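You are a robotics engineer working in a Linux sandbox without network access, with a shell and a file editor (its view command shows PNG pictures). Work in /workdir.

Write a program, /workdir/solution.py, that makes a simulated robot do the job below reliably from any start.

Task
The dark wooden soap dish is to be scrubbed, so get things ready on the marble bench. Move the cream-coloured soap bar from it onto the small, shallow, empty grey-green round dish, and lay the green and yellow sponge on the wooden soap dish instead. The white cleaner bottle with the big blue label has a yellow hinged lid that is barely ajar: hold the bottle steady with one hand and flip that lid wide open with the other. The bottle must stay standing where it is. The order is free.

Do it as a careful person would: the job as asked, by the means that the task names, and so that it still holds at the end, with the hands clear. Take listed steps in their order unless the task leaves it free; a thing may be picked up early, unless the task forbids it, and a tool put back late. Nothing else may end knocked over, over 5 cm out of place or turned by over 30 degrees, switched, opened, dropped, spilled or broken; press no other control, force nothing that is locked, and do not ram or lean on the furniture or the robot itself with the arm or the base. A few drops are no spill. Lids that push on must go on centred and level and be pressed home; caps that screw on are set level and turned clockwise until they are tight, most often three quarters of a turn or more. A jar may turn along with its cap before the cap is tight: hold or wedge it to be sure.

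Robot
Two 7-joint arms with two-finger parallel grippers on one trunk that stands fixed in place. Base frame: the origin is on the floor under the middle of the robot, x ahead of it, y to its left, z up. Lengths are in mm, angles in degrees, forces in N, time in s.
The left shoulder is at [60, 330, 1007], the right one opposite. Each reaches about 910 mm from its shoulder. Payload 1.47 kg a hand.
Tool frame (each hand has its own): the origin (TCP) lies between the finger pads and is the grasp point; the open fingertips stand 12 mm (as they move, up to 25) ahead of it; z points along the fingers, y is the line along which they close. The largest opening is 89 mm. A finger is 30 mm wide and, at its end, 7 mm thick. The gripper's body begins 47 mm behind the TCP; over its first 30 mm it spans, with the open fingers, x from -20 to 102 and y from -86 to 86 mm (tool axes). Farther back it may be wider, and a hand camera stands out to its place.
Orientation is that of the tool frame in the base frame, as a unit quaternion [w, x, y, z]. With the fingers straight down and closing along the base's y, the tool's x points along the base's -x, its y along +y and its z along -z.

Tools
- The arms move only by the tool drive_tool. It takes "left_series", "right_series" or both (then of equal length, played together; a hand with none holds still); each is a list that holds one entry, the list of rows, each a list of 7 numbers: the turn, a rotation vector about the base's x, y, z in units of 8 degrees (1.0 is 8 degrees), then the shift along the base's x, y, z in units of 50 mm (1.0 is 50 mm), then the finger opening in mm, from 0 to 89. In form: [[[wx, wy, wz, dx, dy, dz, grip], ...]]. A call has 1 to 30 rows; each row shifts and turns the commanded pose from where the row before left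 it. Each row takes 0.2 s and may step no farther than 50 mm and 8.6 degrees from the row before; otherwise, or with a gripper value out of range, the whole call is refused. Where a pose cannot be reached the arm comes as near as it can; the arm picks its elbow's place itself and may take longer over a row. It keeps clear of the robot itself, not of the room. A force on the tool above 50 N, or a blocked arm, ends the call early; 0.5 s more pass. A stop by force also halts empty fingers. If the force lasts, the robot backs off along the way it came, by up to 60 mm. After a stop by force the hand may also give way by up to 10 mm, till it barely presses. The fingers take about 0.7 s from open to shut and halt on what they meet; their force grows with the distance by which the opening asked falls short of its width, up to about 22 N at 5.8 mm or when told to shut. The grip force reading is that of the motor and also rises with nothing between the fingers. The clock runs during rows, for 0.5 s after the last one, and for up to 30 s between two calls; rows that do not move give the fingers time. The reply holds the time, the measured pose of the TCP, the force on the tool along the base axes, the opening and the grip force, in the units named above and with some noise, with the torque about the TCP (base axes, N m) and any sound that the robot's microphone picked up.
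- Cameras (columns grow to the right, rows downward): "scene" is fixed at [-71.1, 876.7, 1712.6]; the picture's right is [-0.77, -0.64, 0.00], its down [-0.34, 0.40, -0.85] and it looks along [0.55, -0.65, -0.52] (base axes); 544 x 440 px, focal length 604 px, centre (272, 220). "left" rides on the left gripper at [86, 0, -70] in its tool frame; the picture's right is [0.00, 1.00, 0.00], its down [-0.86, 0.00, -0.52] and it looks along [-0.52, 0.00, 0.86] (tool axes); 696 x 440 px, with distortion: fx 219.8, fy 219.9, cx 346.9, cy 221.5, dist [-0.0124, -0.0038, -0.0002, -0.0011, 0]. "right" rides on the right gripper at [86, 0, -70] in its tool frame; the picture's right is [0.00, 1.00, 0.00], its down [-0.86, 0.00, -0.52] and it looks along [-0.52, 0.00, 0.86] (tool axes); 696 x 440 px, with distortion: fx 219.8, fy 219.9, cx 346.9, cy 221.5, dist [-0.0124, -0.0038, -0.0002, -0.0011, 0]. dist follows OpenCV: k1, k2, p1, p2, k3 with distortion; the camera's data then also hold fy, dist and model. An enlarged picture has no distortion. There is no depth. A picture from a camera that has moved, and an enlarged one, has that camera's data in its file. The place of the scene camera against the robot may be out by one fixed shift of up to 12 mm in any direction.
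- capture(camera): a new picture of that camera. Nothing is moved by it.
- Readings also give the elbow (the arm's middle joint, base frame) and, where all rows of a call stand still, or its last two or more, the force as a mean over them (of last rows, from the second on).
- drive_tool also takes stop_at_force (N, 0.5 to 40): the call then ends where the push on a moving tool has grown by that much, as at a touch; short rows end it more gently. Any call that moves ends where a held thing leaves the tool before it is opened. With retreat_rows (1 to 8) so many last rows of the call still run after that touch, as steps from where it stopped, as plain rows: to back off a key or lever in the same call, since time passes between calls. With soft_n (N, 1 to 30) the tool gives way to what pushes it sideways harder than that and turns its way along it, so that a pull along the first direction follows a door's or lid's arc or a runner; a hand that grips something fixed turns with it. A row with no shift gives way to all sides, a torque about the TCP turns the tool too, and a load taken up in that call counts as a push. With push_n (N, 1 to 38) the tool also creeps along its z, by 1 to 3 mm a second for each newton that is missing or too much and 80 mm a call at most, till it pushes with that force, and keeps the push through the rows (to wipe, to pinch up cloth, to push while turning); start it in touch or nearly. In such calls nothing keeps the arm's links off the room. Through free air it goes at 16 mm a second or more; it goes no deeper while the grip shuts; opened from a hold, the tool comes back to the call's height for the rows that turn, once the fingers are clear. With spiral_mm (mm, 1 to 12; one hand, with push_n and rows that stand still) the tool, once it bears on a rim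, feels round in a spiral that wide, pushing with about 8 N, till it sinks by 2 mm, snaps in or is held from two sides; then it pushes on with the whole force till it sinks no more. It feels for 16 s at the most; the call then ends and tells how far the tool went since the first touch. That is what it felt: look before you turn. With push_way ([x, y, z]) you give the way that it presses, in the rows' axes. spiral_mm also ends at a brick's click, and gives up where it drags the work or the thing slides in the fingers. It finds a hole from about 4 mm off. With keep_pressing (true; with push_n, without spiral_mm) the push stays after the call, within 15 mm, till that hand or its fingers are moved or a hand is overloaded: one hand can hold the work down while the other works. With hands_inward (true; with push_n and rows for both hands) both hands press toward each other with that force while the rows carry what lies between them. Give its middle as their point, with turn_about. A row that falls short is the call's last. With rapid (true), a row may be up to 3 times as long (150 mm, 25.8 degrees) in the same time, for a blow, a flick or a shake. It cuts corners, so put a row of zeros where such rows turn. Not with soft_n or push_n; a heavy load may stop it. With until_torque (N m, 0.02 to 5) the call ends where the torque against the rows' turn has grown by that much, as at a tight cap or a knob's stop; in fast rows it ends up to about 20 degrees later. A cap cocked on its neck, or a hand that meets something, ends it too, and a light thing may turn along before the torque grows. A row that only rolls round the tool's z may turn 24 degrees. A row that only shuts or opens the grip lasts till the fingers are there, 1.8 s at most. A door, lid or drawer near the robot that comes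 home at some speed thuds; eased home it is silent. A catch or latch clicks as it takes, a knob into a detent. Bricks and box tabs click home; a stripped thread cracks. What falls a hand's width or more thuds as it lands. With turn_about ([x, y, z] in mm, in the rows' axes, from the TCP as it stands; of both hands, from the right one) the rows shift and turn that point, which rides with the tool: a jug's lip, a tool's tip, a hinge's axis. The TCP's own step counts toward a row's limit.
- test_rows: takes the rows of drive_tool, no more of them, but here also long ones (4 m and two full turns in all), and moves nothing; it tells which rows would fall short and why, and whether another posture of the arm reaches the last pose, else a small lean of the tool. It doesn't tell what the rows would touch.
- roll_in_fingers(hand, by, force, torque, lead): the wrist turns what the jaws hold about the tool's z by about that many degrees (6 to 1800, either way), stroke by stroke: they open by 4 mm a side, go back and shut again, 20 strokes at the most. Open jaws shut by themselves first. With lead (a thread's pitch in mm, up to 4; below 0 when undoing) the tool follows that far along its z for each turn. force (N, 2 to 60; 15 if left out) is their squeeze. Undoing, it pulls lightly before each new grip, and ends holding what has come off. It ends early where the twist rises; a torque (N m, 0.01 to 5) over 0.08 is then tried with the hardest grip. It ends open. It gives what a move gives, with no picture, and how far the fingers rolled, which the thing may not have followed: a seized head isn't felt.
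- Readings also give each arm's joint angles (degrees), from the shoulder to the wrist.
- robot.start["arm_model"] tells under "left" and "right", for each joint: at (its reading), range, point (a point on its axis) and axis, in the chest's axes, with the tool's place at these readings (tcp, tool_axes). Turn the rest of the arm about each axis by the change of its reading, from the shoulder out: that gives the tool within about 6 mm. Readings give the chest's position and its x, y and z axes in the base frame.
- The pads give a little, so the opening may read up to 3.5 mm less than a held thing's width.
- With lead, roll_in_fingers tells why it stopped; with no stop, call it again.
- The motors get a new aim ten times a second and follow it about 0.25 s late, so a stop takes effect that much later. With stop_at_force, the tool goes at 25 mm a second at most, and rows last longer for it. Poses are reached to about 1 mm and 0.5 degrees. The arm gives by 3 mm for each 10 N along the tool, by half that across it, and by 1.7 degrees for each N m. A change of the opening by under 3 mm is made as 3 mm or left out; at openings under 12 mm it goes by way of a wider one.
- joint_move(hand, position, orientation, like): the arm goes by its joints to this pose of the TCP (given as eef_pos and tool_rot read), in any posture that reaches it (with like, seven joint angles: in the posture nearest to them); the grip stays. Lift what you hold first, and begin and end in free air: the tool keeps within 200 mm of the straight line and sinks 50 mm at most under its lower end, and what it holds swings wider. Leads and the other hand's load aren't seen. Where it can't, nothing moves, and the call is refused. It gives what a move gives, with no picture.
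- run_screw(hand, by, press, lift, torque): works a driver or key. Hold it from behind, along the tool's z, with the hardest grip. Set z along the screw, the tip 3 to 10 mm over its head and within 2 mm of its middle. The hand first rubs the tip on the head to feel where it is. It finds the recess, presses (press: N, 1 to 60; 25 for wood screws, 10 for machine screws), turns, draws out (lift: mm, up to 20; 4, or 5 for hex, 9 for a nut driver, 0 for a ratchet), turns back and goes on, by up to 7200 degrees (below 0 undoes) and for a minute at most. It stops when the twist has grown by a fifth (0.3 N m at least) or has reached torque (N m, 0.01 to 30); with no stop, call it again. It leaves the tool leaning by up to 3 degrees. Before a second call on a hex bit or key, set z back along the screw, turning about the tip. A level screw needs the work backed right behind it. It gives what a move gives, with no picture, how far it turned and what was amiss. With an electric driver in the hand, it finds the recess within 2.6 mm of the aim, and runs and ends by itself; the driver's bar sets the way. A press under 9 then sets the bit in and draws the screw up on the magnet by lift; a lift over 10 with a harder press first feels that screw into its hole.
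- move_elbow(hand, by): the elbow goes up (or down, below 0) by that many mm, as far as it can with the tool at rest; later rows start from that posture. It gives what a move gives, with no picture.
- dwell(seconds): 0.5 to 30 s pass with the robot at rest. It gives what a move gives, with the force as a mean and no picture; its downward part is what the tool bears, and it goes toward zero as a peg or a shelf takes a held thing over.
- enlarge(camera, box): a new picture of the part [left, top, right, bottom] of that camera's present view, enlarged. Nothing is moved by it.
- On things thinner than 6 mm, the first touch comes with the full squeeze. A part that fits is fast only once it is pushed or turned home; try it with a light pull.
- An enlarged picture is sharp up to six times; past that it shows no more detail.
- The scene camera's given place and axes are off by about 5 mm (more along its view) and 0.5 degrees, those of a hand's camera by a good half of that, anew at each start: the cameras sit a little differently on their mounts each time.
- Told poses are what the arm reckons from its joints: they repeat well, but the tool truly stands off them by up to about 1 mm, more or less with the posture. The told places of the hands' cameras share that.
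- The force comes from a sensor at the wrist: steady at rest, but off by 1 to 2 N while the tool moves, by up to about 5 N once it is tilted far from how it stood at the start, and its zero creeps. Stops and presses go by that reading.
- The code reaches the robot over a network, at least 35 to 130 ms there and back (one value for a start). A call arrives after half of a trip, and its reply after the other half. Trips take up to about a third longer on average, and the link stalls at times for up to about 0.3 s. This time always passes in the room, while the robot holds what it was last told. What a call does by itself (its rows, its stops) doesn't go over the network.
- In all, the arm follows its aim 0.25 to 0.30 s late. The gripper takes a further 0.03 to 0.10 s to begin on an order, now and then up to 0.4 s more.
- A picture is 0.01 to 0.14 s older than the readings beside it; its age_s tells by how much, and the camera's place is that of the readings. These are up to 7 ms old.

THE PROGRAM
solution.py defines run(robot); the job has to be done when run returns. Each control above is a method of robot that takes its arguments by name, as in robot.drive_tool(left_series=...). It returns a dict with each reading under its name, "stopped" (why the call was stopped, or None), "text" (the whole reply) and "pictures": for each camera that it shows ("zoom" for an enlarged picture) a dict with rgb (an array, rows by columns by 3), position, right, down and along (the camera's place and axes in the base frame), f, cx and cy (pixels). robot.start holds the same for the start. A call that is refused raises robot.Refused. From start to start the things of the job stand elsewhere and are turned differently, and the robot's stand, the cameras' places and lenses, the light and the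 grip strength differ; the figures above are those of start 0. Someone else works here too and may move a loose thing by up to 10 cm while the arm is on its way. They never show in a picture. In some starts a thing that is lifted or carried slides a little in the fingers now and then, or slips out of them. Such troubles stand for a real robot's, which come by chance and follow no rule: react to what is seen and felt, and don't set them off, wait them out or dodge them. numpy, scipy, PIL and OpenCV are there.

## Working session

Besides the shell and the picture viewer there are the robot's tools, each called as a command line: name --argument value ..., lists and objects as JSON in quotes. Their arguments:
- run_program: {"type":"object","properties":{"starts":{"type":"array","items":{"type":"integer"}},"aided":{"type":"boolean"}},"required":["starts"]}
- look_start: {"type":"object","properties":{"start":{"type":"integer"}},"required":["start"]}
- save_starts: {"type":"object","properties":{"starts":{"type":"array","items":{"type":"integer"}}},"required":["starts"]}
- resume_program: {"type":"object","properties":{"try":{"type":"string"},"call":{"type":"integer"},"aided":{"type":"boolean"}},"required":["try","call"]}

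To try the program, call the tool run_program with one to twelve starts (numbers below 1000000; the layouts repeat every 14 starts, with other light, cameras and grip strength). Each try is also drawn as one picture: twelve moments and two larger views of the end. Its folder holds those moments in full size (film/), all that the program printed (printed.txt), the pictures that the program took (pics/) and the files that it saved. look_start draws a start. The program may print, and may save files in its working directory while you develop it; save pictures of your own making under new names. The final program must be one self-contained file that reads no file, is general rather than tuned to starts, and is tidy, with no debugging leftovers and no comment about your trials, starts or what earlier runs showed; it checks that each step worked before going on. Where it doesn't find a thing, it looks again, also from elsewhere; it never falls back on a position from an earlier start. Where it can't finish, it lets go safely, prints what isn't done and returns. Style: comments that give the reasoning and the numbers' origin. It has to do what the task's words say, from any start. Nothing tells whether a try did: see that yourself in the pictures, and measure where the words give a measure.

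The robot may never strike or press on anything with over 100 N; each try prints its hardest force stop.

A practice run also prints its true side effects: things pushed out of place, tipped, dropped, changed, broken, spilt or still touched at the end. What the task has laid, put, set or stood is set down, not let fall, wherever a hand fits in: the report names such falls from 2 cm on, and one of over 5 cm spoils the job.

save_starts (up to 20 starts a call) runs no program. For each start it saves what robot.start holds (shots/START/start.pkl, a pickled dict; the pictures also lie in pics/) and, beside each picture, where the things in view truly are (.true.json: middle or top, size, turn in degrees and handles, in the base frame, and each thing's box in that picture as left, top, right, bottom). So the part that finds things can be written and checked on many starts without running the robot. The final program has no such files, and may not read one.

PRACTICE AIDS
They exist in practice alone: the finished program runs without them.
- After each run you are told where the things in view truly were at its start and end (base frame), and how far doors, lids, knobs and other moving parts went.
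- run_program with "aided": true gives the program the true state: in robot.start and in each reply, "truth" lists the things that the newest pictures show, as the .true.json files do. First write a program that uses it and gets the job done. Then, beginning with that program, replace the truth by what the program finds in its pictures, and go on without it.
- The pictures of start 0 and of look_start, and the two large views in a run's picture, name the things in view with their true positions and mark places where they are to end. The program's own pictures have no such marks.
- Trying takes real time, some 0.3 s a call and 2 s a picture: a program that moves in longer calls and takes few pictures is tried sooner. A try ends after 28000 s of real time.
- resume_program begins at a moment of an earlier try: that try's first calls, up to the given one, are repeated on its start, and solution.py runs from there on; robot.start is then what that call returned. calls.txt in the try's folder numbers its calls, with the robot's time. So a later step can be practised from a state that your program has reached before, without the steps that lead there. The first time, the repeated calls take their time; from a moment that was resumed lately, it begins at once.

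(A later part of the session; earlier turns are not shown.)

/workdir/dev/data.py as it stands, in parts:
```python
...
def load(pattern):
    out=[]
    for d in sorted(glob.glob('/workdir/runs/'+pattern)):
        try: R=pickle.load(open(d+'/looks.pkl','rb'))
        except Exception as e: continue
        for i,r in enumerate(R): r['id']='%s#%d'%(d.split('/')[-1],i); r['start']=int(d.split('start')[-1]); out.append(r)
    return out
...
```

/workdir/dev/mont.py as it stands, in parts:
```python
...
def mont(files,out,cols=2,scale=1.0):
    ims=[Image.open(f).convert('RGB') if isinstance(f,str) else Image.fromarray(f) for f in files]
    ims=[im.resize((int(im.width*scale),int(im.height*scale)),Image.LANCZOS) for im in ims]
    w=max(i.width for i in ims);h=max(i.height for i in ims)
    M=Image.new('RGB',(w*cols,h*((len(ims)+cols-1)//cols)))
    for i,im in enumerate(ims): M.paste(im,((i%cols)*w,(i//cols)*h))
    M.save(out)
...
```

```bash
cd /workdir && cat src/e_act.py dev/aided_eyes.py dev/fromtruth.py dev/offline.py dev/data.py dev/showlooks.py dev/mont.py tru.py; cat /tmp/h.py /tmp/c.py /tmp/v.py
```

```text
# ---------------------------------------------------------------- moving

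class Hands:
    """The two arms with their newest readings."""

    def __init__(self, robot):
        self.robot, self.readings = robot, dict(robot.start)
        self.arms = {hand: Arm(robot.start, hand) for hand in HANDS}
        self.asked = {hand: OPEN for hand in HANDS}

    def call(self, control, **arguments):
        reply = getattr(self.robot, control)(**arguments)
        self.readings.update(reply)
        return reply

    def tool(self, hand):
        w, x, y, z = self.readings[hand + "_tool_rot"]
        return pose(self.readings[hand + "_eef_pos"], Rotation.from_quat([x, y, z, w]).as_matrix())

    def joints(self, hand):
        return np.array(self.readings[hand + "_joint angles"])

    def width(self, hand):
        return self.readings[hand + "_gripper_width"]

    def balls(self, hand):
        return np.concatenate(self.arms[hand].balls(self.joints(hand), min(self.width(hand), OPEN)))

    def play(self, hand, rows, **options):
        """Run the rows, 30 to a call; returns why they were stopped, or None."""
        for first in range(0, len(rows), 30):
            series = {hand + "_series": [[[float(v) for v in row] for row in rows[first:first + 30]]]}
            stopped = self.call("drive_tool", **series, **options)["stopped"]
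            if stopped:
                return stopped
        return None

    def drive(self, hand, goals, step=25.0, **options):
        """Move straight from goal to goal, by at most step mm and 6 degrees a row."""
        rows, at = [], self.tool(hand)
        for goal in goals:
            shift = goal[:3, 3] - at[:3, 3]
            turn = Rotation.from_matrix(goal[:3, :3] @ at[:3, :3].T).as_rotvec(degrees=True)
            count = int(max(np.linalg.norm(shift) / step, np.linalg.norm(turn) / 6)) + 1
            rows += count * [[*turn / count / 8, *shift / count / 50, self.asked[hand]]]
            at = goal
        # The arm follows 0.3 s late; a still row lets it arrive before it is read.
        return self.play(hand, rows + [[0] * 6 + [self.asked[hand]]], **options)

    def reach(self, hand, goals, step=25.0, **options):
        """Drive to where nothing should be in the way, and make sure that the hand got there."""
        stopped = self.drive(hand, goals, step, **options)
        miss = np.linalg.norm(self.tool(hand)[:3, 3] - goals[-1][:3, 3])
        if stopped or miss > 5:
            raise Retry(f"the {hand} hand stopped {miss:.0f} mm short ({stopped})")

    def grip(self, hand, *openings):
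        self.asked[hand] = openings[-1]
        self.play(hand, [[0] * 6 + [opening] for opening in (*openings, openings[-1])])

    def swing(self, hand, postures):
        """Go through the postures by the joints; returns whether the arm kept to them.

        Short pieces leave joint_move no reason to choose a way or a posture of its own.
        """
        for start, end in zip(postures, postures[1:]):
            for q in np.linspace(start, end, int(np.abs(end - start).max() / 40) + 2)[1:]:
                tool = self.arms[hand].chain(q)[0]
                x, y, z, w = Rotation.from_matrix(tool[:3, :3]).as_quat().tolist()
                try:
                    reply = self.call("joint_move", hand=hand, position=tool[:3, 3].tolist(),
                                      orientation=[w, x, y, z], like=q.tolist())
                except self.robot.Refused as e:
                    LOG("refused", q, e)
                    return False
                if reply["stopped"]:
                    raise Retry(f"the {hand} arm was stopped on its way ({reply['stopped']})")
                if np.abs(self.joints(hand) - q).max() > 20:
                    LOG("strayed", q, self.joints(hand))
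                    return False
        return True


# ---------------------------------------------------------------- the job

class Job:
    def __init__(self, robot):
        self.hands = Hands(robot)
        self.arms = self.hands.arms
        self.eyes = Eyes(self.hands)
        self.things, self.clutter = {}, None
        self.lookout = {hand: self.posture(hand, (470, 200, 1220), 0, 50) for hand in HANDS}
        self.parked = {hand: self.posture(hand, (480, 440, 1230), -10, 45) for hand in HANDS}

    def posture(self, hand, position, azimuth, pitch):
        """The plainest posture for a pose that is given for the left hand and mirrored for the right."""
        goal = pose(np.multiply(position, [1, SIDE[hand], 1]), aim(azimuth * SIDE[hand], pitch))
        q = self.arms[hand].postures(goal[None])[1]
        return q[np.abs(q[:, [2, 4, 6]]).sum(1).argmin()]

    def room(self, hand):
        return Room(self.things, self.clutter, self.hands.balls(OTHER[hand]))

    def transit(self, hand, posture):
        for attempt in range(6):
            start = self.hands.joints(hand)
            if np.abs(start - posture).max() < 5:
                return
            way = plan_transit(self.room(hand), self.arms[hand], start, posture, OPEN, attempt)
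            LOG("transit", hand, attempt, None if way is None else np.array(way).round().tolist())
            if way is not None and self.hands.swing(hand, way):
                return
        raise Retry(f"no clear way for the {hand} arm")

    def survey(self):
        for hand in HANDS:
            self.transit(hand, self.lookout[hand])
        self.things = self.eyes.survey()

    def check(self, hand, name):
        """Measure the thing anew from this hand; plans made for it hold only if it has stayed put."""
        known = self.things[name]
        seen = self.eyes.measure(hand, known, self.things)
        if seen is None:
            raise Retry(f"the {name} is not where it was")
        self.things[name] = seen
        if seen.distance(known) > 15 or abs(seen.yaw - known.yaw) > 15:
            raise Retry(f"the {name} has been moved")
        return seen

    def approach(self, hand, name, grasp, *stops):
        """Close in on the grasp, with a fresh look at the thing before each stretch."""
        for back in stops:
            goal = backed(self.check(hand, name).pose @ grasp, back)
            self.hands.reach(hand, [goal], stop_at_force=6)

    def seat(self, name, onto):
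        under = self.things[onto]
        return Thing(name, under.x, under.y, under.z + SEAT[onto], under.yaw if onto == "tray" else np.nan)

    def deliver(self, name, onto):
        rooms = {hand: Room(self.things, self.clutter,
                            np.concatenate(self.arms[OTHER[hand]].balls(self.parked[OTHER[hand]], OPEN)))
                 for hand in HANDS}
        seat = self.seat(name, onto)
        plan = plan_delivery(rooms, self.arms, self.things[name], seat)
        if plan is None:
            raise Retry(f"no way to move the {name}")
        hand, hands, goal = plan.hand, self.hands, plan.goal
        LOG("plan", name, hand, round(plan.cost, 1), goal, desc(self.things[name].pose @ plan.grasp))
        self.transit(OTHER[hand], self.parked[OTHER[hand]])
        self.transit(hand, plan.posture)
        self.approach(hand, name, plan.grasp, 45, 0)
        hands.grip(hand, SIZE[name][1] + 6, SQUEEZE[name])
        LOG("gripped", hands.width(hand), hands.readings[hand + "_grasp_force"], hands.readings[hand + "_force"])
        hands.reach(hand, [raised(hands.tool(hand), plan.way[0][2, 3] - hands.tool(hand)[2, 3])], 8)
        self.eyes.measure(hand, self.things[name], self.things, "held")
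        hands.reach(hand, plan.way[1:3], 20)
        self.eyes.measure(hand, replace(goal, x=hands.tool(hand)[0, 3], y=hands.tool(hand)[1, 3], z=880), self.things, "held")
        if goal.distance(seat) < 1:
            self.eyes.measure(OTHER[hand], self.things[onto], self.things, "far")
            self.check(hand, onto)
            seat = self.seat(name, onto)
            goal = replace(goal, x=seat.x, y=seat.y)
        down = goal.pose @ plan.grasp
        hands.reach(hand, [raised(down, plan.way[3][2, 3] - down[2, 3])], 20)
        self.eyes.measure(hand, goal, self.things, "held")
        stopped = hands.drive(hand, [raised(down, -3)], 2, stop_at_force=3)
        LOG("down", bool(stopped), (hands.tool(hand) - down)[:3, 3], hands.readings[hand + "_force"], hands.width(hand))
        hands.grip(hand, OPEN)
        hands.reach(hand, [backed(hands.tool(hand), 80)], 15)
        self.things[name] = goal
        self.check(hand, name)

    def open_lid(self):
        hands = self.hands
        plans = plan_flip(Room(self.things, self.clutter), self.arms, self.things["bottle"])
        if plans is None:
            raise Retry("no way to reach the bottle with both hands")
        hold, flip = plans
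        LOG("hold", hold.hand, round(hold.cost, 1), desc(hold.grasp), hold.grasp[:3, 3], "flip", desc(flip.grasp))
        self.transit(flip.hand, self.parked[flip.hand])
        self.transit(hold.hand, hold.posture)
        self.approach(hold.hand, "bottle", hold.grasp, 55, 0)
        across = SIZE["bottle"][int(abs(hold.grasp[1, 1]) > 0.7)]
        hands.grip(hold.hand, min(across + 8, OPEN), across + 3, across - 8)
        LOG("held", hands.width(hold.hand), hands.readings[hold.hand + "_grasp_force"], hands.readings[hold.hand + "_force"])
        self.transit(flip.hand, flip.posture)
        bottle = self.check(flip.hand, "bottle")
        hands.reach(flip.hand, [nose_at(bottle, flip.grasp, 58, 9)], 15)
        bottle = self.check(flip.hand, "bottle")
        for stretch in ([(34, 16)], [(31, a) for a in range(30, 61, 10)], [(31, a) for a in range(70, 101, 10)], [(31, a) for a in range(110, 131, 10)], [(31, 137)], [(31, 143)]):
            stopped = hands.drive(flip.hand, [nose_at(bottle, flip.grasp, r, a) for r, a in stretch], 3, stop_at_force=8)
            LOG("flip", stretch[-1], stopped, hands.readings[flip.hand + "_force"], self.eyes.measure(flip.hand, bottle, self.things, "flipping"))
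        away = raised(hands.tool(flip.hand), 45)
        hands.reach(flip.hand, [away, backed(away, 70)], 15)
        LOG("lid", self.check(flip.hand, "bottle"))
        self.transit(flip.hand, self.parked[flip.hand])
        hands.grip(hold.hand, min(across + 8, OPEN), OPEN)
        hands.reach(hold.hand, [backed(hands.tool(hold.hand), HOLD_STAND_OFF)], 15)

    def undone(self):
        out = [(name, onto) for name, onto in (("soap", "dish"), ("sponge", "tray"))
               if self.things[name].distance(self.things[onto]) > 8]
        return out + [("lid", None)] * (self.things["bottle"].lid < 135)

    def free_hands(self):
        for hand in HANDS:
            if self.hands.asked[hand] < OPEN:
                self.hands.grip(hand, OPEN)
            if self.hands.tool(hand)[2, 3] < 1100:
                self.hands.drive(hand, [backed(self.hands.tool(hand), 70)], 15)


def run(robot):
    job = Job(robot)
    try:
        for _ in range(9):
            try:
                job.survey()
                undone = job.undone()
                LOG("undone", undone, job.things)
                if not undone:
                    return
                name, onto = undone[0]
                job.open_lid() if name == "lid" else job.deliver(name, onto)
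            except Retry as trouble:
                print("Starting the step again:", trouble)
                LOG("RETRY", job.hands.readings["t"], trouble)
                job.free_hands()
    finally:
        pickle.dump(RECORD, open("looks.pkl", "wb"))
import pickle
RECORD=[]
np.set_printoptions(precision=1,suppress=True,linewidth=250)
Thing.__repr__=lambda t:'%s(%.0f %.0f %.0f y%.0f%s)'%(t.name,t.x,t.y,t.z,t.yaw,' lid%.0f'%t.lid if t.name=='bottle' else '')
def LOG(*a):
    with open('log.txt','a') as f: print(*a,file=f)
def desc(P):
    z=P[:3,2]; return 'az %.0f pitch %.0f cam %s'%(np.degrees(np.arctan2(z[1],z[0])),np.degrees(np.arcsin(-z[2])),P[:3,0].round(1))
class Eyes:
    def __init__(s,hands):
        s.h=hands; s.T={}; s.m={}
        for h in HANDS:
            p=hands.robot.start['pictures'][h]
            s.m[h]=(np.linalg.inv(hands.tool(h))@pose(p['position'],np.array([p['right'],p['down'],p['along']]).T),p)
    def rec(s,tag,hand,reply,key,name=None):
        T={t['name']:t for t in reply['truth']}
        for n,t in T.items():
            if n in s.T and n in('soap dish','trinket dish','cream cleaner','soap bar','sponge') and tag in('look','survey','surveyzoom') and np.linalg.norm(np.subtract(t['centre'],s.T[n]['centre']))>3: LOG('  !! moved',n,s.T[n]['centre'],t['centre'],s.h.readings['t'])
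        s.T.update(T)
        RECORD.append(dict(tag=tag,hand=hand,name=name,pic=reply['pictures'][key],T=dict(s.T),seen=list(T),S={k:v for k,v in s.h.readings.items() if k not in('pictures','truth','text')}))
    def zoom(s,hand,known,tag):
        M,p=s.m[hand]; C=s.h.tool(hand)@M
        X=np.array([known.x,known.y,known.z+(205 if known.name=='bottle' else 15)])
        d=(X-C[:3,3])@C[:3,:3]
        if d[2]<20: return s.rec(tag,hand,s.h.call('capture',camera=hand),hand,known.name)
        u,v=p['cx']+p['f']*d[0]/d[2],p['cy']+p['f']*d[1]/d[2]; r=100*p['f']/d[2]
        box=[int(max(u-r,0)),int(max(v-r,0)),int(min(u+r,696)),int(min(v+r,440))]
        if box[2]-box[0]<20 or box[3]-box[1]<20 or r>170: return s.rec(tag,hand,s.h.call('capture',camera=hand),hand,known.name)
        s.rec(tag,hand,s.h.call('enlarge',camera=hand,box=box),'zoom',known.name)
    def survey(s):
        for h in HANDS: s.rec('survey',h,s.h.call('capture',camera=h),h)
        things=from_truth(s.T)
        for h in HANDS: s.zoom(h,things['bottle'],'surveyzoom')
        return things
    def measure(s,hand,known,things,tag='look'):
        s.zoom(hand,known,tag)
        t=from_truth(s.T)[known.name]
        t.yaw=known.yaw+(0 if t.name=='dish' else wrap(t.yaw-known.yaw,360 if t.name=='bottle' else 180))
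        if tag=='held': LOG('  held',t,'in tool',(np.linalg.inv(s.h.tool(hand))@np.r_[s.T['soap bar' if t.name=='soap' else 'sponge']['centre'],1])[:3],s.T['soap bar'].get('tilt') if t.name=='soap' else '',s.h.width(hand))
        return t
def from_truth(T):
    out={}
    for n,t in T.items():
        k={'soap bar':'soap','trinket dish':'dish','soap dish':'tray','cream cleaner':'bottle','sponge':'sponge'}.get(n)
        if not k: continue
        x,y,z=t['centre']
        if k=='sponge':
            c=np.array(t['corners'])[:,:2];e=[c[1]-c[0],c[2]-c[1]];e=max(e,key=np.linalg.norm)
            out[k]=Thing(k,x,y,z-16,np.degrees(np.arctan2(e[1],e[0])))
        else:
            out[k]=Thing(k,x,y,t['foot_top_z'][0],t['yaw']-90)
    if 'bottle' in out and 'cream cleaner flip lid' in T: out['bottle'].lid=T['cream cleaner flip lid']['now']
    return out
import sys,pickle,time
sys.path.insert(0,'/workdir')
exec(''.join(open('/workdir/src/'+f).read() for f in ('a_head.py','b_arm.py','c_plan.py')))
from tru import truth
np.set_printoptions(precision=1,suppress=True,linewidth=200)
exec(open('/workdir/dev/fromtruth.py').read())
def desc(P):
    z=P[:3,2]; return 'az %.0f pitch %.0f cam %s'%(np.degrees(np.arctan2(z[1],z[0])),np.degrees(np.arcsin(-z[2])),P[:3,0].round(1))
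import glob,pickle
def load(pattern):
    out=[]
    for d in sorted(glob.glob('/workdir/runs/'+pattern)):
        try: R=pickle.load(open(d+'/looks.pkl','rb'))
        except Exception as e: continue
        for i,r in enumerate(R): r['id']='%s#%d'%(d.split('/')[-1],i); r['start']=int(d.split('start')[-1]); out.append(r)
    return out
def toolpose(r,hand):
    w,x,y,z=r['S'][hand+'_tool_rot']; return pose(r['S'][hand+'_eef_pos'],Rotation.from_quat([x,y,z,w]).as_matrix())
_mounts={}
def camtool(r):
    """the tool pose that goes with the picture"""
    p=r['pic']; C=pose(p['position'],np.array([p['right'],p['down'],p['along']]).T)
    if not _mounts:
        st=pickle.load(open('/workdir/shots/0/start.pkl','rb')); q=st['pictures']['left']
        _mounts[0]=pose([86,0,-70],np.array([[0,1,0],[-.856,0,-.517],[-.517,0,.856]]).T)
    return C@np.linalg.inv(_mounts[0])
_arms={}
def arms(r):
    if not _arms:
        st=pickle.load(open('/workdir/shots/0/start.pkl','rb')); _arms.update({h:Arm(st,h) for h in HANDS})
    return _arms
def allballs(r):
    h=r['hand']; o=OTHER[h]; w=min(r['S'][h+'_gripper_width'],89)
    own=placed(camtool(r),np.concatenate([finger_balls(w),hand_balls(w)[:14]]))
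    return np.concatenate([own,*arms(r)[o].balls(np.array(r['S'][o+'_joint angles']),min(r['S'][o+'_gripper_width'],89))])
def draw(v,im,t,col,zs=None):
    p,_=outline(t.name)
    for z in zs or LOOKS[t.name].shows:
        uv=v.project(carried(t.pose,p+[0,0,z]))
        cv2.polylines(im,[np.round(uv*16).astype(np.int32)],True,col,1,cv2.LINE_AA,4)
def shown(v,hid=None):
    im=(255*((np.exp(v.tints@np.linalg.inv(np.array([[1/3,1/3,1/3],[-1,1,0],[0,1,-1]]).T))-8).clip(0,255)/255)**.7).astype('uint8')
    if hid is not None: im[hid]=im[hid]*[.7,.7,1]+[0,0,0]
    return im
import pickle,sys,cv2,numpy as np
sys.path.insert(0,'/workdir')
from dev.mont import mont
R=pickle.load(open(sys.argv[1]+'/looks.pkl','rb'))
ims=[]
for i,r in enumerate(R):
    if eval(sys.argv[2]):
        im=r['pic']['rgb'].copy(); cv2.putText(im,'%d %s %s %s'%(i,r['tag'],r['hand'],r['name']),(5,30),0,1,(255,0,0),2); ims.append(im)
print(len(ims)); mont(ims[:int(sys.argv[5]) if len(sys.argv)>5 else 30],'/tmp/m.png',int(sys.argv[3]),float(sys.argv[4]))
import sys
from PIL import Image
def mont(files,out,cols=2,scale=1.0):
    ims=[Image.open(f).convert('RGB') if isinstance(f,str) else Image.fromarray(f) for f in files]
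    ims=[im.resize((int(im.width*scale),int(im.height*scale)),Image.LANCZOS) for im in ims]
    w=max(i.width for i in ims);h=max(i.height for i in ims)
    M=Image.new('RGB',(w*cols,h*((len(ims)+cols-1)//cols)))
    for i,im in enumerate(ims): M.paste(im,((i%cols)*w,(i//cols)*h))
    M.save(out)
if __name__=='__main__':
    mont(sys.argv[3:],'/tmp/m.png',int(sys.argv[1]),float(sys.argv[2]))
import json,pickle,sys
import numpy as np
def truth(s):
    d={}
    for c in ('scene','left','right'):
        for t in json.load(open(f'shots/{s}/pics/000_{c}.true.json'))['things']:
            d.setdefault(t['name'],dict(t,seen=[]))['seen'].append(c)
    return d
if __name__=='__main__':
  for s in map(int,sys.argv[1:]):
    st=pickle.load(open(f'shots/{s}/start.pkl','rb'))
    print('==',s,st['left_eef_pos'],st['right_eef_pos'],st['chest position'],st['pictures']['scene']['position'],st['pictures']['scene']['f'], st['pictures']['left']['f'])
    for n,t in sorted(truth(s).items()):
        print('  ',n,{k:v for k,v in t.items() if k not in('name','box','tilt','moves','shut_open')})
exec(open('dev/offline.py').read()); exec(open('dev/data.py').read()); exec(open('src/d_see.py').read())
D=load('01[245]_*'); cal=pickle.load(open('dev/cal.pkl','rb')); rng=np.random.default_rng(0)
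res={}
for r in D:
    if r['tag']!='look' or r['name']=='bottle': continue
    n=r['name']; T=from_truth(r['T']); t=T[n]
    if t.z<800 or (r['start'],r['hand']) not in cal: continue
    v=View(r['pic'],cal[r['start'],r['hand']])
    occ=[o for k,o in T.items() if k=='bottle' or (k!=n and k in('soap','sponge'))]
    hid=v.covered(occ,allballs(r))
    g=replace(t,x=t.x+rng.uniform(-6,6),y=t.y+rng.uniform(-6,6),yaw=t.yaw+rng.uniform(-6,6))
    t0=time.time(); f,q,share=FlatFit(n,[v],[hid]).near(g,18,10); dt=time.time()-t0
    e=np.array([f.x-t.x,f.y-t.y,0]); 
    res.setdefault(n,[]).append((r['id'],np.linalg.norm(e),f.yaw-t.yaw,q,share,e@v.axes.T,np.degrees(np.arcsin(-v.axes[2,2]))))
for n,a in res.items():
    print(n,len(a),'err',np.percentile([x[1] for x in a],[50,90,100]),'yaw',np.percentile([abs(x[2]) for x in a],[50,90,100]),'q',100*np.percentile([x[3] for x in a],[0,10,50]),'share',100*np.percentile([x[4] for x in a],[0,10,50]),'bias',np.median([x[5] for x in a],0))
    for x in a:
        if x[1]>3.5 or x[3]<0.35: print('   %s err %.1f yaw %.1f q %.2f share %.2f %s look %.0f'%x)
print(dt)
exec(open('dev/offline.py').read()); exec(open('dev/data.py').read()); exec(open('src/d_see.py').read())
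D=load('01[245]_*'); cal=pickle.load(open('dev/cal.pkl','rb')); rng=np.random.default_rng(0)
Z=[r for r in D if r['tag']=='surveyzoom']; S=[]
for a,b in zip(Z[::2],Z[1::2]):
    T=from_truth(a['T']); t=T['bottle']
    if S and S[-1][2]==a['start'] and abs(S[-1][1].lid-t.lid)<5: continue
    S.append(([View(r['pic'],cal.get((r['start'],r['hand']),np.zeros(3))) for r in (a,b)],t,a['start'],T))
for s in range(7):
    d=pickle.load(open(f'runs/011_start{s}/survey.pkl','rb')); T=from_truth(d['T'])
    S.append(([View(d[h+'_bottle'],cal[s,h]) for h in HANDS],T['bottle'],s,T))
for V,t,s,T in S:
    back=about('z',t.yaw)[:2,0]*10*(1-np.cos(np.radians(t.lid)))
    f,q=fit_bottle(replace(t,x=t.x-back[0]+rng.uniform(-5,5),y=t.y-back[1]+rng.uniform(-5,5)),V,[v.covered([T['sponge']],[]) for v in V])
    print(s,'d %.1f %.1f yaw %.0f lid %.0f/%.0f iou %.2f'%(f.x-t.x,f.y-t.y,wrap(f.yaw-t.yaw),f.lid,t.lid,q),end=' | ')
exec(open('dev/offline.py').read()); exec(open('dev/data.py').read()); exec(open('src/d_see.py').read())
from dev.mont import mont
D={r['id']:r for r in load('01[245]_*')}; cal=pickle.load(open('dev/cal.pkl','rb')); ims=[]
for i in sys.argv[1:]:
    r=D[i]; n=r['name']; T=from_truth(r['T']); t=T[n]
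    v=View(r['pic'],cal[r['start'],r['hand']])
    hid=v.covered([o for k,o in T.items() if k=='bottle' or (k!=n and k in('soap','sponge'))],allballs(r))
    f,q,share=FlatFit(n,[v],[hid]).near(t,18,10); im=shown(v,hid); draw(v,im,t,(0,255,0)); draw(v,im,f,(255,0,0)); ims.append(im); print(i,f.distance(t),q)
mont(ims,'/tmp/m.png',2,1)
```

```bash
cd /workdir && python - <<'E'
import pickle,glob,sys
sys.path.insert(0,'/workdir')
from dev.mont import mont
ims=[]
for s in (1,2,3):
    d=glob.glob(f'runs/01[245]_start{s}')[-1]
    R=pickle.load(open(d+'/looks.pkl','rb'))
    ims+= [R[0]['pic']['rgb'],R[1]['pic']['rgb']]
mont(ims,'/tmp/m.png',2,1.3)
E
ls runs; python tru.py 1
```

```text
003_start0
004_start0
005_start0
006_start0
007_start0
008_start0
009_start0
010_start0
011_start0
011_start1
011_start2
011_start3
011_start4
011_start5
011_start6
012_start2
013_start0
013_start1
013_start3
013_start4
013_start5
013_start6
013_start7
014_start0
015_start1
015_start10
015_start11
015_start12
015_start13
015_start3
015_start4
015_start5
015_start6
015_start7
015_start8
015_start9
== 1 [295.3, 125.2, 1307.3] [348.6, -177.9, 1245.2] [0.0, -0.1, 1006.9] [ 585.8 -731.4 1570.8] 447.3 219.8
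   cream cleaner {'centre': [702.0, 47.0, 943.0], 'size': [80.0, 46.0, 205.0], 'yaw': -85.0, 'foot_top_z': [840.0, 1045.0], 'seen': ['scene', 'left', 'right']}
   cream cleaner flip lid {'centre': [704.0, 47.0, 1057.0], 'handles': [[683.0, 45.0, 1061.0]], 'axis': [-0.09, 1.0, 0.0], 'pivot': [722.0, 49.0, 1047.0], 'now': 20.0, 'seen': ['scene', 'left', 'right']}
   soap bar {'centre': [680.0, -200.0, 862.0], 'size': [68.0, 93.0, 34.0], 'yaw': 0.0, 'foot_top_z': [845.0, 879.0], 'seen': ['scene', 'left', 'right']}
   soap dish {'centre': [680.0, -200.0, 845.0], 'size': [80.0, 105.0, 10.0], 'yaw': 0.0, 'foot_top_z': [840.0, 850.0], 'seen': ['scene', 'left', 'right']}
   sponge {'centre': [671.0, 310.0, 856.0], 'corners': [[643.0, 356.0, 869.0], [618.0, 302.0, 857.0], [699.0, 264.0, 843.0], [724.0, 318.0, 857.0]], 'top_z': 872.0, 'seen': ['scene', 'left', 'right']}
   trinket dish {'centre': [817.0, -279.0, 850.0], 'size': [90.0, 88.0, 20.0], 'yaw': -10.0, 'foot_top_z': [840.0, 860.0], 'seen': ['scene', 'left', 'right']}
```

View /tmp/m.png

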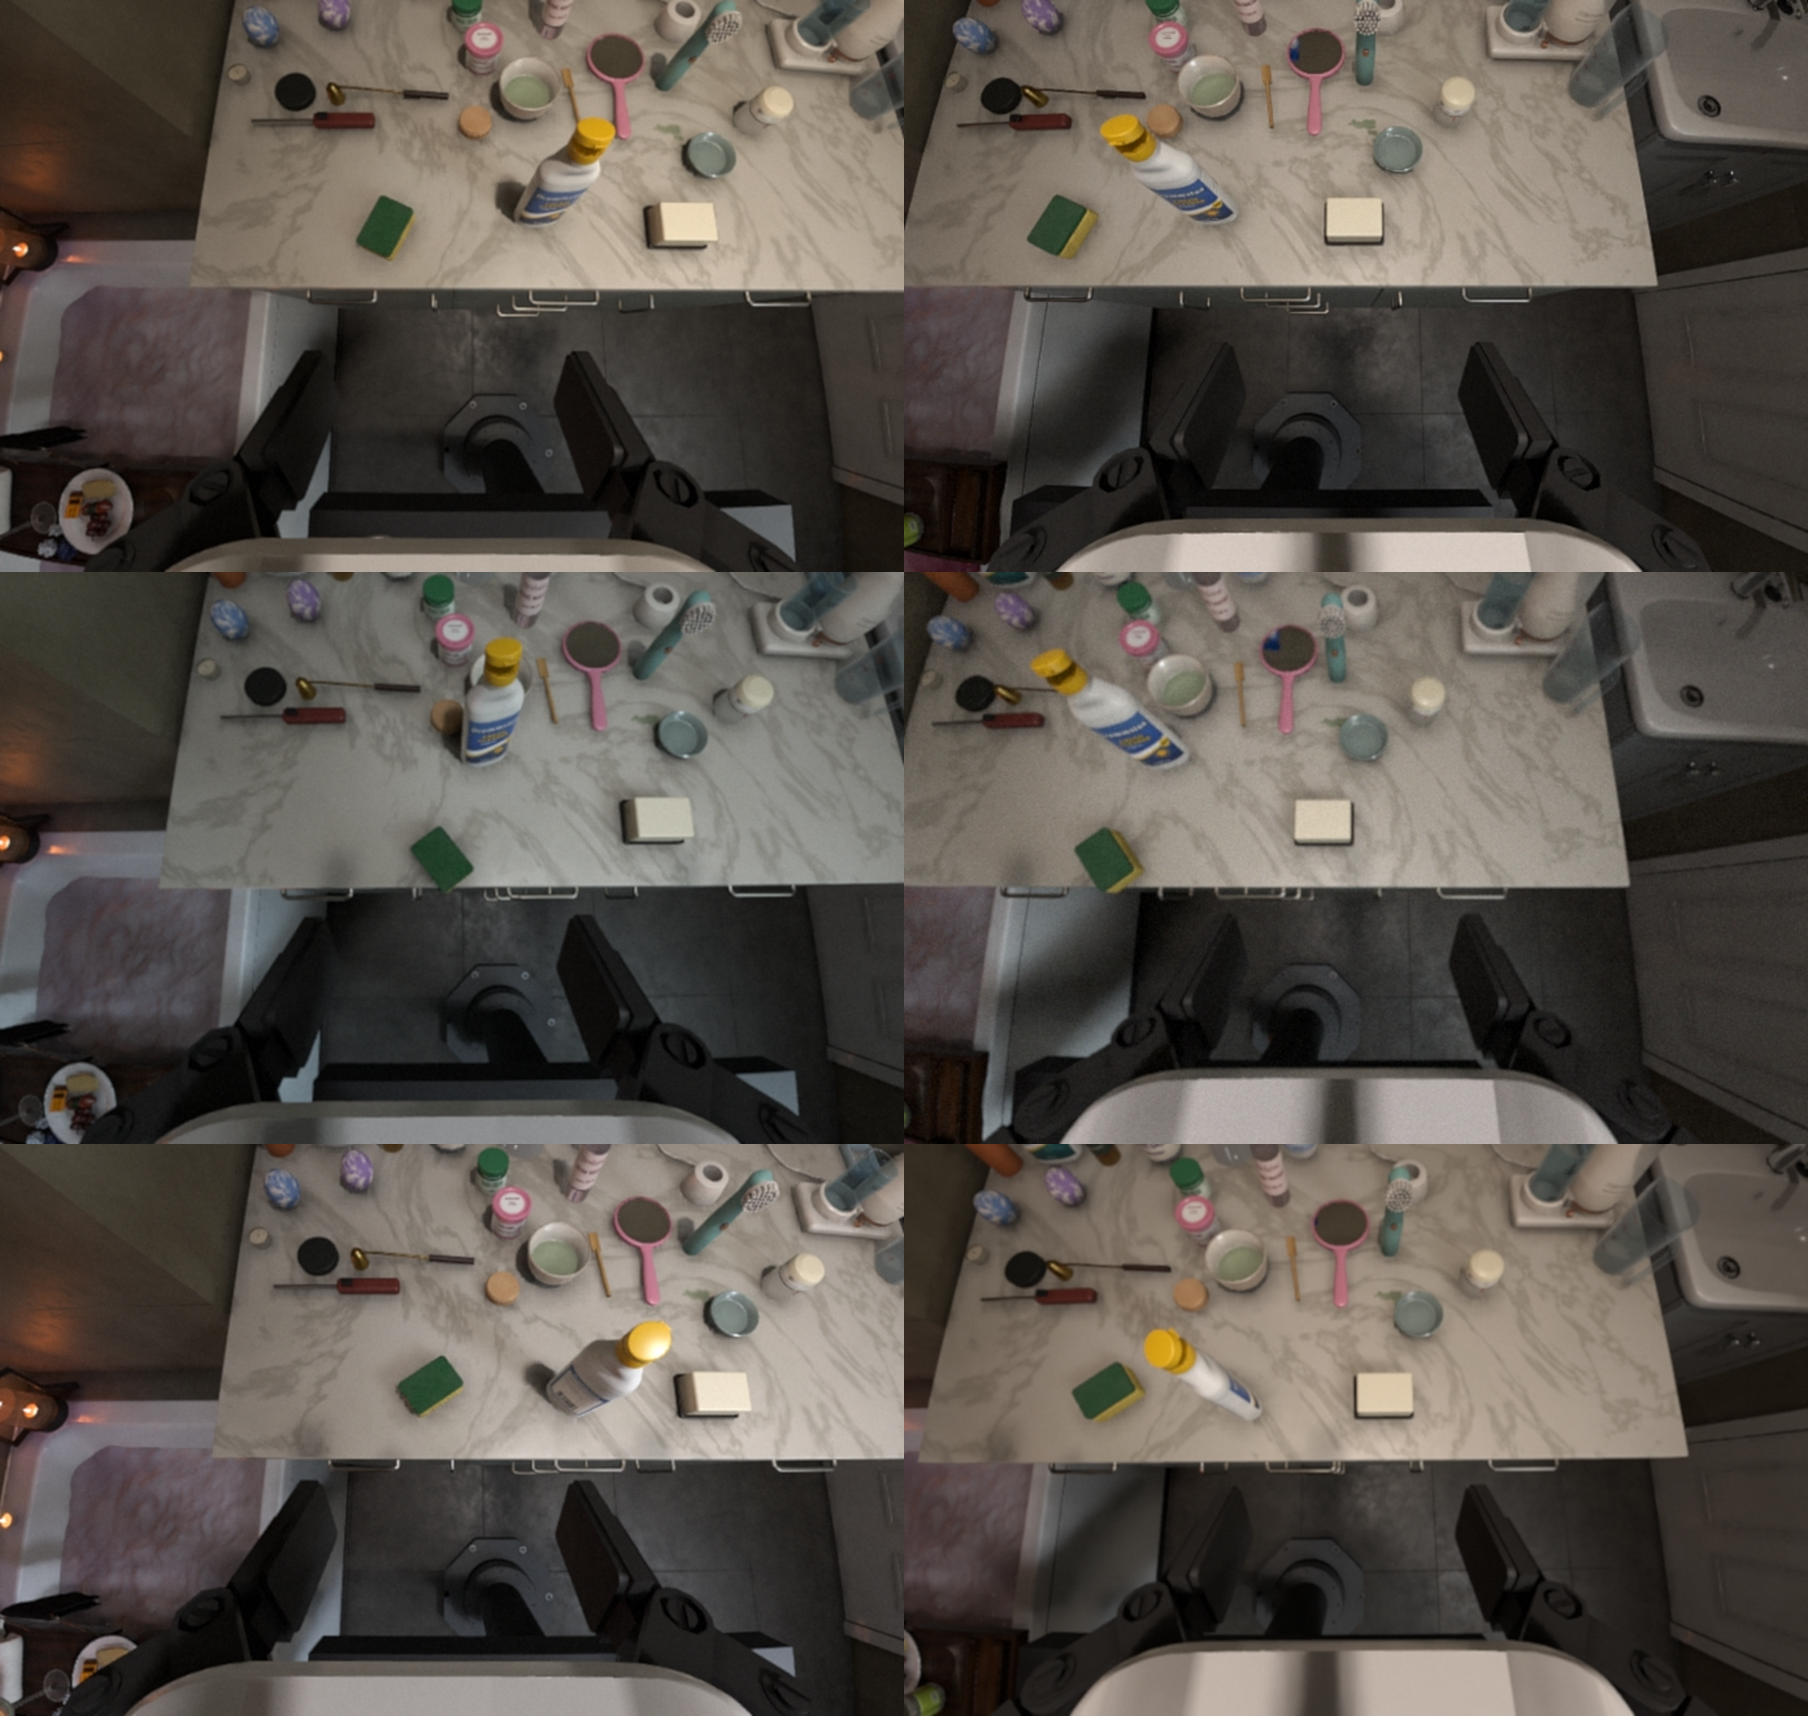

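```bash
cd /workdir && grep -h "gripped\|^held\|^hold\|^down" runs/01[245]_*/log.txt | sort | awk '{print substr($0,1,150)}' | head -110; python - <<'E'
exec(open('dev/offline.py').read()); exec(open('dev/data.py').read())
from dev.mont import mont
D=load('01[245]_*'); ims=[]
for s in (0,2,3,5,8,11):
    L=[r for r in D if r['start']==s and r['tag']=='look' and r['name']=='bottle']
    for r in L[:5]:
        im=r['pic']['rgb']; k=440/max(im.shape[:2]); im=cv2.resize(im,None,fx=k,fy=k); cv2.putText(im,r['id'][4:]+r['hand'],(5,25),0,.7,(255,0,0),2); ims.append(im)
mont(ims,'/tmp/m.png',5,.8)
E
```

```text
down True [ 0.3  0.6 -0.4] [0.0, 0.0, -1.4] 67.9
down True [ 0.3 -0.1  3.6] [-0.2, -0.1, 2.5] 46.1
down True [ 0.3 -0.3  5.8] [-0.2, 0.3, 1.7] 46.6
down True [ 0.3 -1.3  0.8] [-0.2, -0.1, -1.6] 67.9
down True [ 0.4 -0.1  0.3] [0.0, -0.4, -1.2] 68.1
down True [ 0.4 -0.5  0.6] [-0.2, 0.0, -1.7] 68.0
down True [ 0.5 -0.3  1.4] [-0.8, -0.9, -1.9] 68.0
down True [ 0.5 -0.3  4.7] [0.0, 0.5, 2.0] 47.5
down True [ 0.5 -0.5  0.9] [-1.0, 0.1, -0.8] 68.1
down True [ 0.5 -0.5  4.1] [0.3, 0.2, 1.7] 46.9
down True [ 0.8 -0.1  4.7] [-0.2, 0.1, 1.7] 46.3
down True [ 0.9 -0.5  4.3] [-0.1, 0.2, -1.7] 68.0
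down True [ 0.9 -0.6  5.3] [-1.0, 0.1, 1.1] 46.0
down True [ 1.  -0.5  4.2] [-0.2, -0.2, 2.0] 47.3
down True [-0.1 -0.1  4.8] [0.0, -0.3, 1.7] 46.0
down True [-0.1 -0.3  4.4] [-0.4, 1.0, 2.0] 46.7
down True [-0.2  0.3  4.3] [0.0, 0.0, -1.5] 68.1
down True [-0.2 -0.2  0.1] [0.0, -0.2, -1.3] 68.0
down True [-0.3  0.5  3.7] [0.1, -0.1, 1.6] 47.5
down True [-0.3 -1.1  4.9] [0.4, 0.2, 2.0] 47.1
down True [-0.5 -0.6  4.6] [-0.3, 0.1, 2.1] 46.4
down True [0.  0.2 4.1] [0.0, 0.2, 1.6] 47.7
down True [0.1 0.3 6.1] [0.0, 0.1, -2.0] 68.1
down True [0.3 0.  0.6] [0.3, -0.1, -1.4] 68.0
down True [0.3 0.2 5.1] [-0.1, 0.1, 2.4] 46.8
down True [0.3 0.6 4. ] [0.2, -0.1, 2.1] 47.2
down True [0.4 0.  0.8] [-0.1, 0.0, -1.8] 68.0
down True [0.5 0.  4.4] [0.1, 0.0, 1.1] 46.2
down True [0.5 0.1 5. ] [-0.1, -0.1, -2.0] 68.0
down True [0.5 0.4 6.5] [0.2, -0.3, 2.3] 46.5
down True [0.6 0.7 3.6] [-0.2, -0.2, 2.6] 46.2
down True [0.7 0.1 3.9] [-0.4, -0.3, 1.7] 47.6
down True [1.4 0.3 5.4] [0.3, -0.1, 1.6] 47.1
gripped 46.0 7.7 [-0.9, -0.3, 3.1]
gripped 46.1 6.0 [-1.0, -0.7, 3.2]
gripped 46.2 6.5 [-1.1, -0.6, 2.5]
gripped 46.4 5.7 [-1.2, 0.1, 3.4]
gripped 46.4 6.4 [-1.0, 0.2, 4.0]
gripped 46.7 5.7 [-0.8, -0.6, 3.1]
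gripped 46.8 6.1 [-0.3, -0.1, 2.9]
gripped 46.8 7.0 [-0.3, -0.6, 3.4]
gripped 46.9 7.0 [0.0, 0.0, 3.0]
gripped 47.1 6.5 [-1.5, 0.5, 3.7]
gripped 47.1 6.9 [-0.8, 0.4, 3.2]
gripped 47.1 7.7 [0.5, -0.4, 3.2]
gripped 47.3 5.3 [-1.0, -0.3, 2.4]
gripped 47.4 7.5 [-0.4, 0.4, 3.6]
gripped 47.5 7.8 [-0.1, 0.0, 3.2]
gripped 47.6 7.5 [-0.1, -0.2, 3.1]
gripped 47.6 7.6 [-0.7, 0.0, 3.4]
gripped 47.7 7.4 [0.2, -0.2, 3.2]
gripped 47.9 6.4 [-1.0, -0.9, 3.5]
gripped 48.1 7.1 [0.0, 0.1, 3.3]
gripped 67.9 27.2 [-0.3, -0.2, 0.7]
gripped 67.9 27.6 [-0.3, -0.4, 0.4]
gripped 68.0 20.8 [0.3, 0.0, 0.9]
gripped 68.0 21.6 [0.2, 0.0, 0.6]
gripped 68.0 24.1 [0.5, -0.2, 0.7]
gripped 68.0 27.2 [0.2, -0.1, 0.5]
gripped 68.0 27.3 [-1.1, -0.6, -0.5]
gripped 68.0 27.7 [-0.2, -0.2, 0.4]
gripped 68.0 28.0 [-0.1, -0.2, 0.9]
gripped 68.1 21.9 [0.3, 0.3, 0.4]
gripped 68.1 28.0 [-0.6, 0.2, 0.0]
gripped 68.1 28.0 [0.3, 0.1, 0.5]
gripped 68.1 28.2 [-0.1, -0.8, 1.0]
held 45.1 21.7 [-0.3, 0.1, 0.9]
held 45.1 25.1 [-1.3, 3.3, -0.8]
held 45.1 27.4 [-0.6, 0.8, 2.0]
held 45.2 19.2 [-0.3, 0.4, 0.0]
held 45.2 20.9 [-1.5, 1.0, -0.2]
held 45.2 21.4 [-0.6, 0.2, 0.0]
held 45.2 22.3 [-0.6, -1.3, -1.8]
held 45.2 26.9 [-0.9, -1.8, 2.6]
held 45.2 27.9 [-0.2, -0.7, 0.6]
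held 45.3 20.2 [0.2, -1.2, 0.0]
held 45.3 23.5 [0.3, -0.7, -0.2]
held 45.3 28.7 [0.0, 0.6, 0.2]
hold left 2.7 az -90 pitch -0 cam [0. 0. 1.] [ 0. 12. 90.] flip az -165 pitch 31 cam [ 0.2 -1.   0.1]
hold left 2.7 az -90 pitch 15 cam [-0.   0.3 -1. ] [  0.   19.5 125. ] flip az -165 pitch 31 cam [ 0.2 -1.   0.1]
hold left 2.7 az 90 pitch -0 cam [-0. -0.  1.] [ -0. -12.  90.] flip az -135 pitch 23 cam [-0.6  0.8 -0.3]
hold left 2.7 az 90 pitch 15 cam [ 0.  -0.3 -1. ] [ -0.  -19.5 125. ] flip az -135 pitch 23 cam [-0.6  0.8 -0.3]
hold left 2.7 az 90 pitch 15 cam [ 0.  -0.3 -1. ] [ -0.  -19.5 125. ] flip az 180 pitch 32 cam [0. 1. 0.]
hold left 2.8 az 90 pitch -0 cam [-0. -0.  1.] [ -0. -12.  90.] flip az 150 pitch 28 cam [-0.4 -0.9 -0.2]
hold left 3.0 az 90 pitch -0 cam [-0. -0.  1.] [ -0. -12.  90.] flip az 150 pitch 28 cam [0.4 0.9 0.2]
hold left 3.4 az 90 pitch -0 cam [-0. -0.  1.] [ -0. -12.  90.] flip az 165 pitch 31 cam [0.2 1.  0.1]
hold right 2.6 az -90 pitch 15 cam [-0.   0.3 -1. ] [  0.   19.5 125. ] flip az 180 pitch 32 cam [-0. -1. -0.]
hold right 2.7 az -90 pitch 15 cam [-0.   0.3 -1. ] [  0.   19.5 125. ] flip az 180 pitch 32 cam [0. 1. 0.]
hold right 5.1 az 90 pitch -0 cam [-0. -0.  1.] [ -0. -12. 125.] flip az -75 pitch -0 cam [0.8 0.2 0.5]
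hold right 5.2 az 90 pitch -0 cam [-0. -0.  1.] [ -0. -12. 125.] flip az -60 pitch -0 cam [0.8 0.4 0.4]
```

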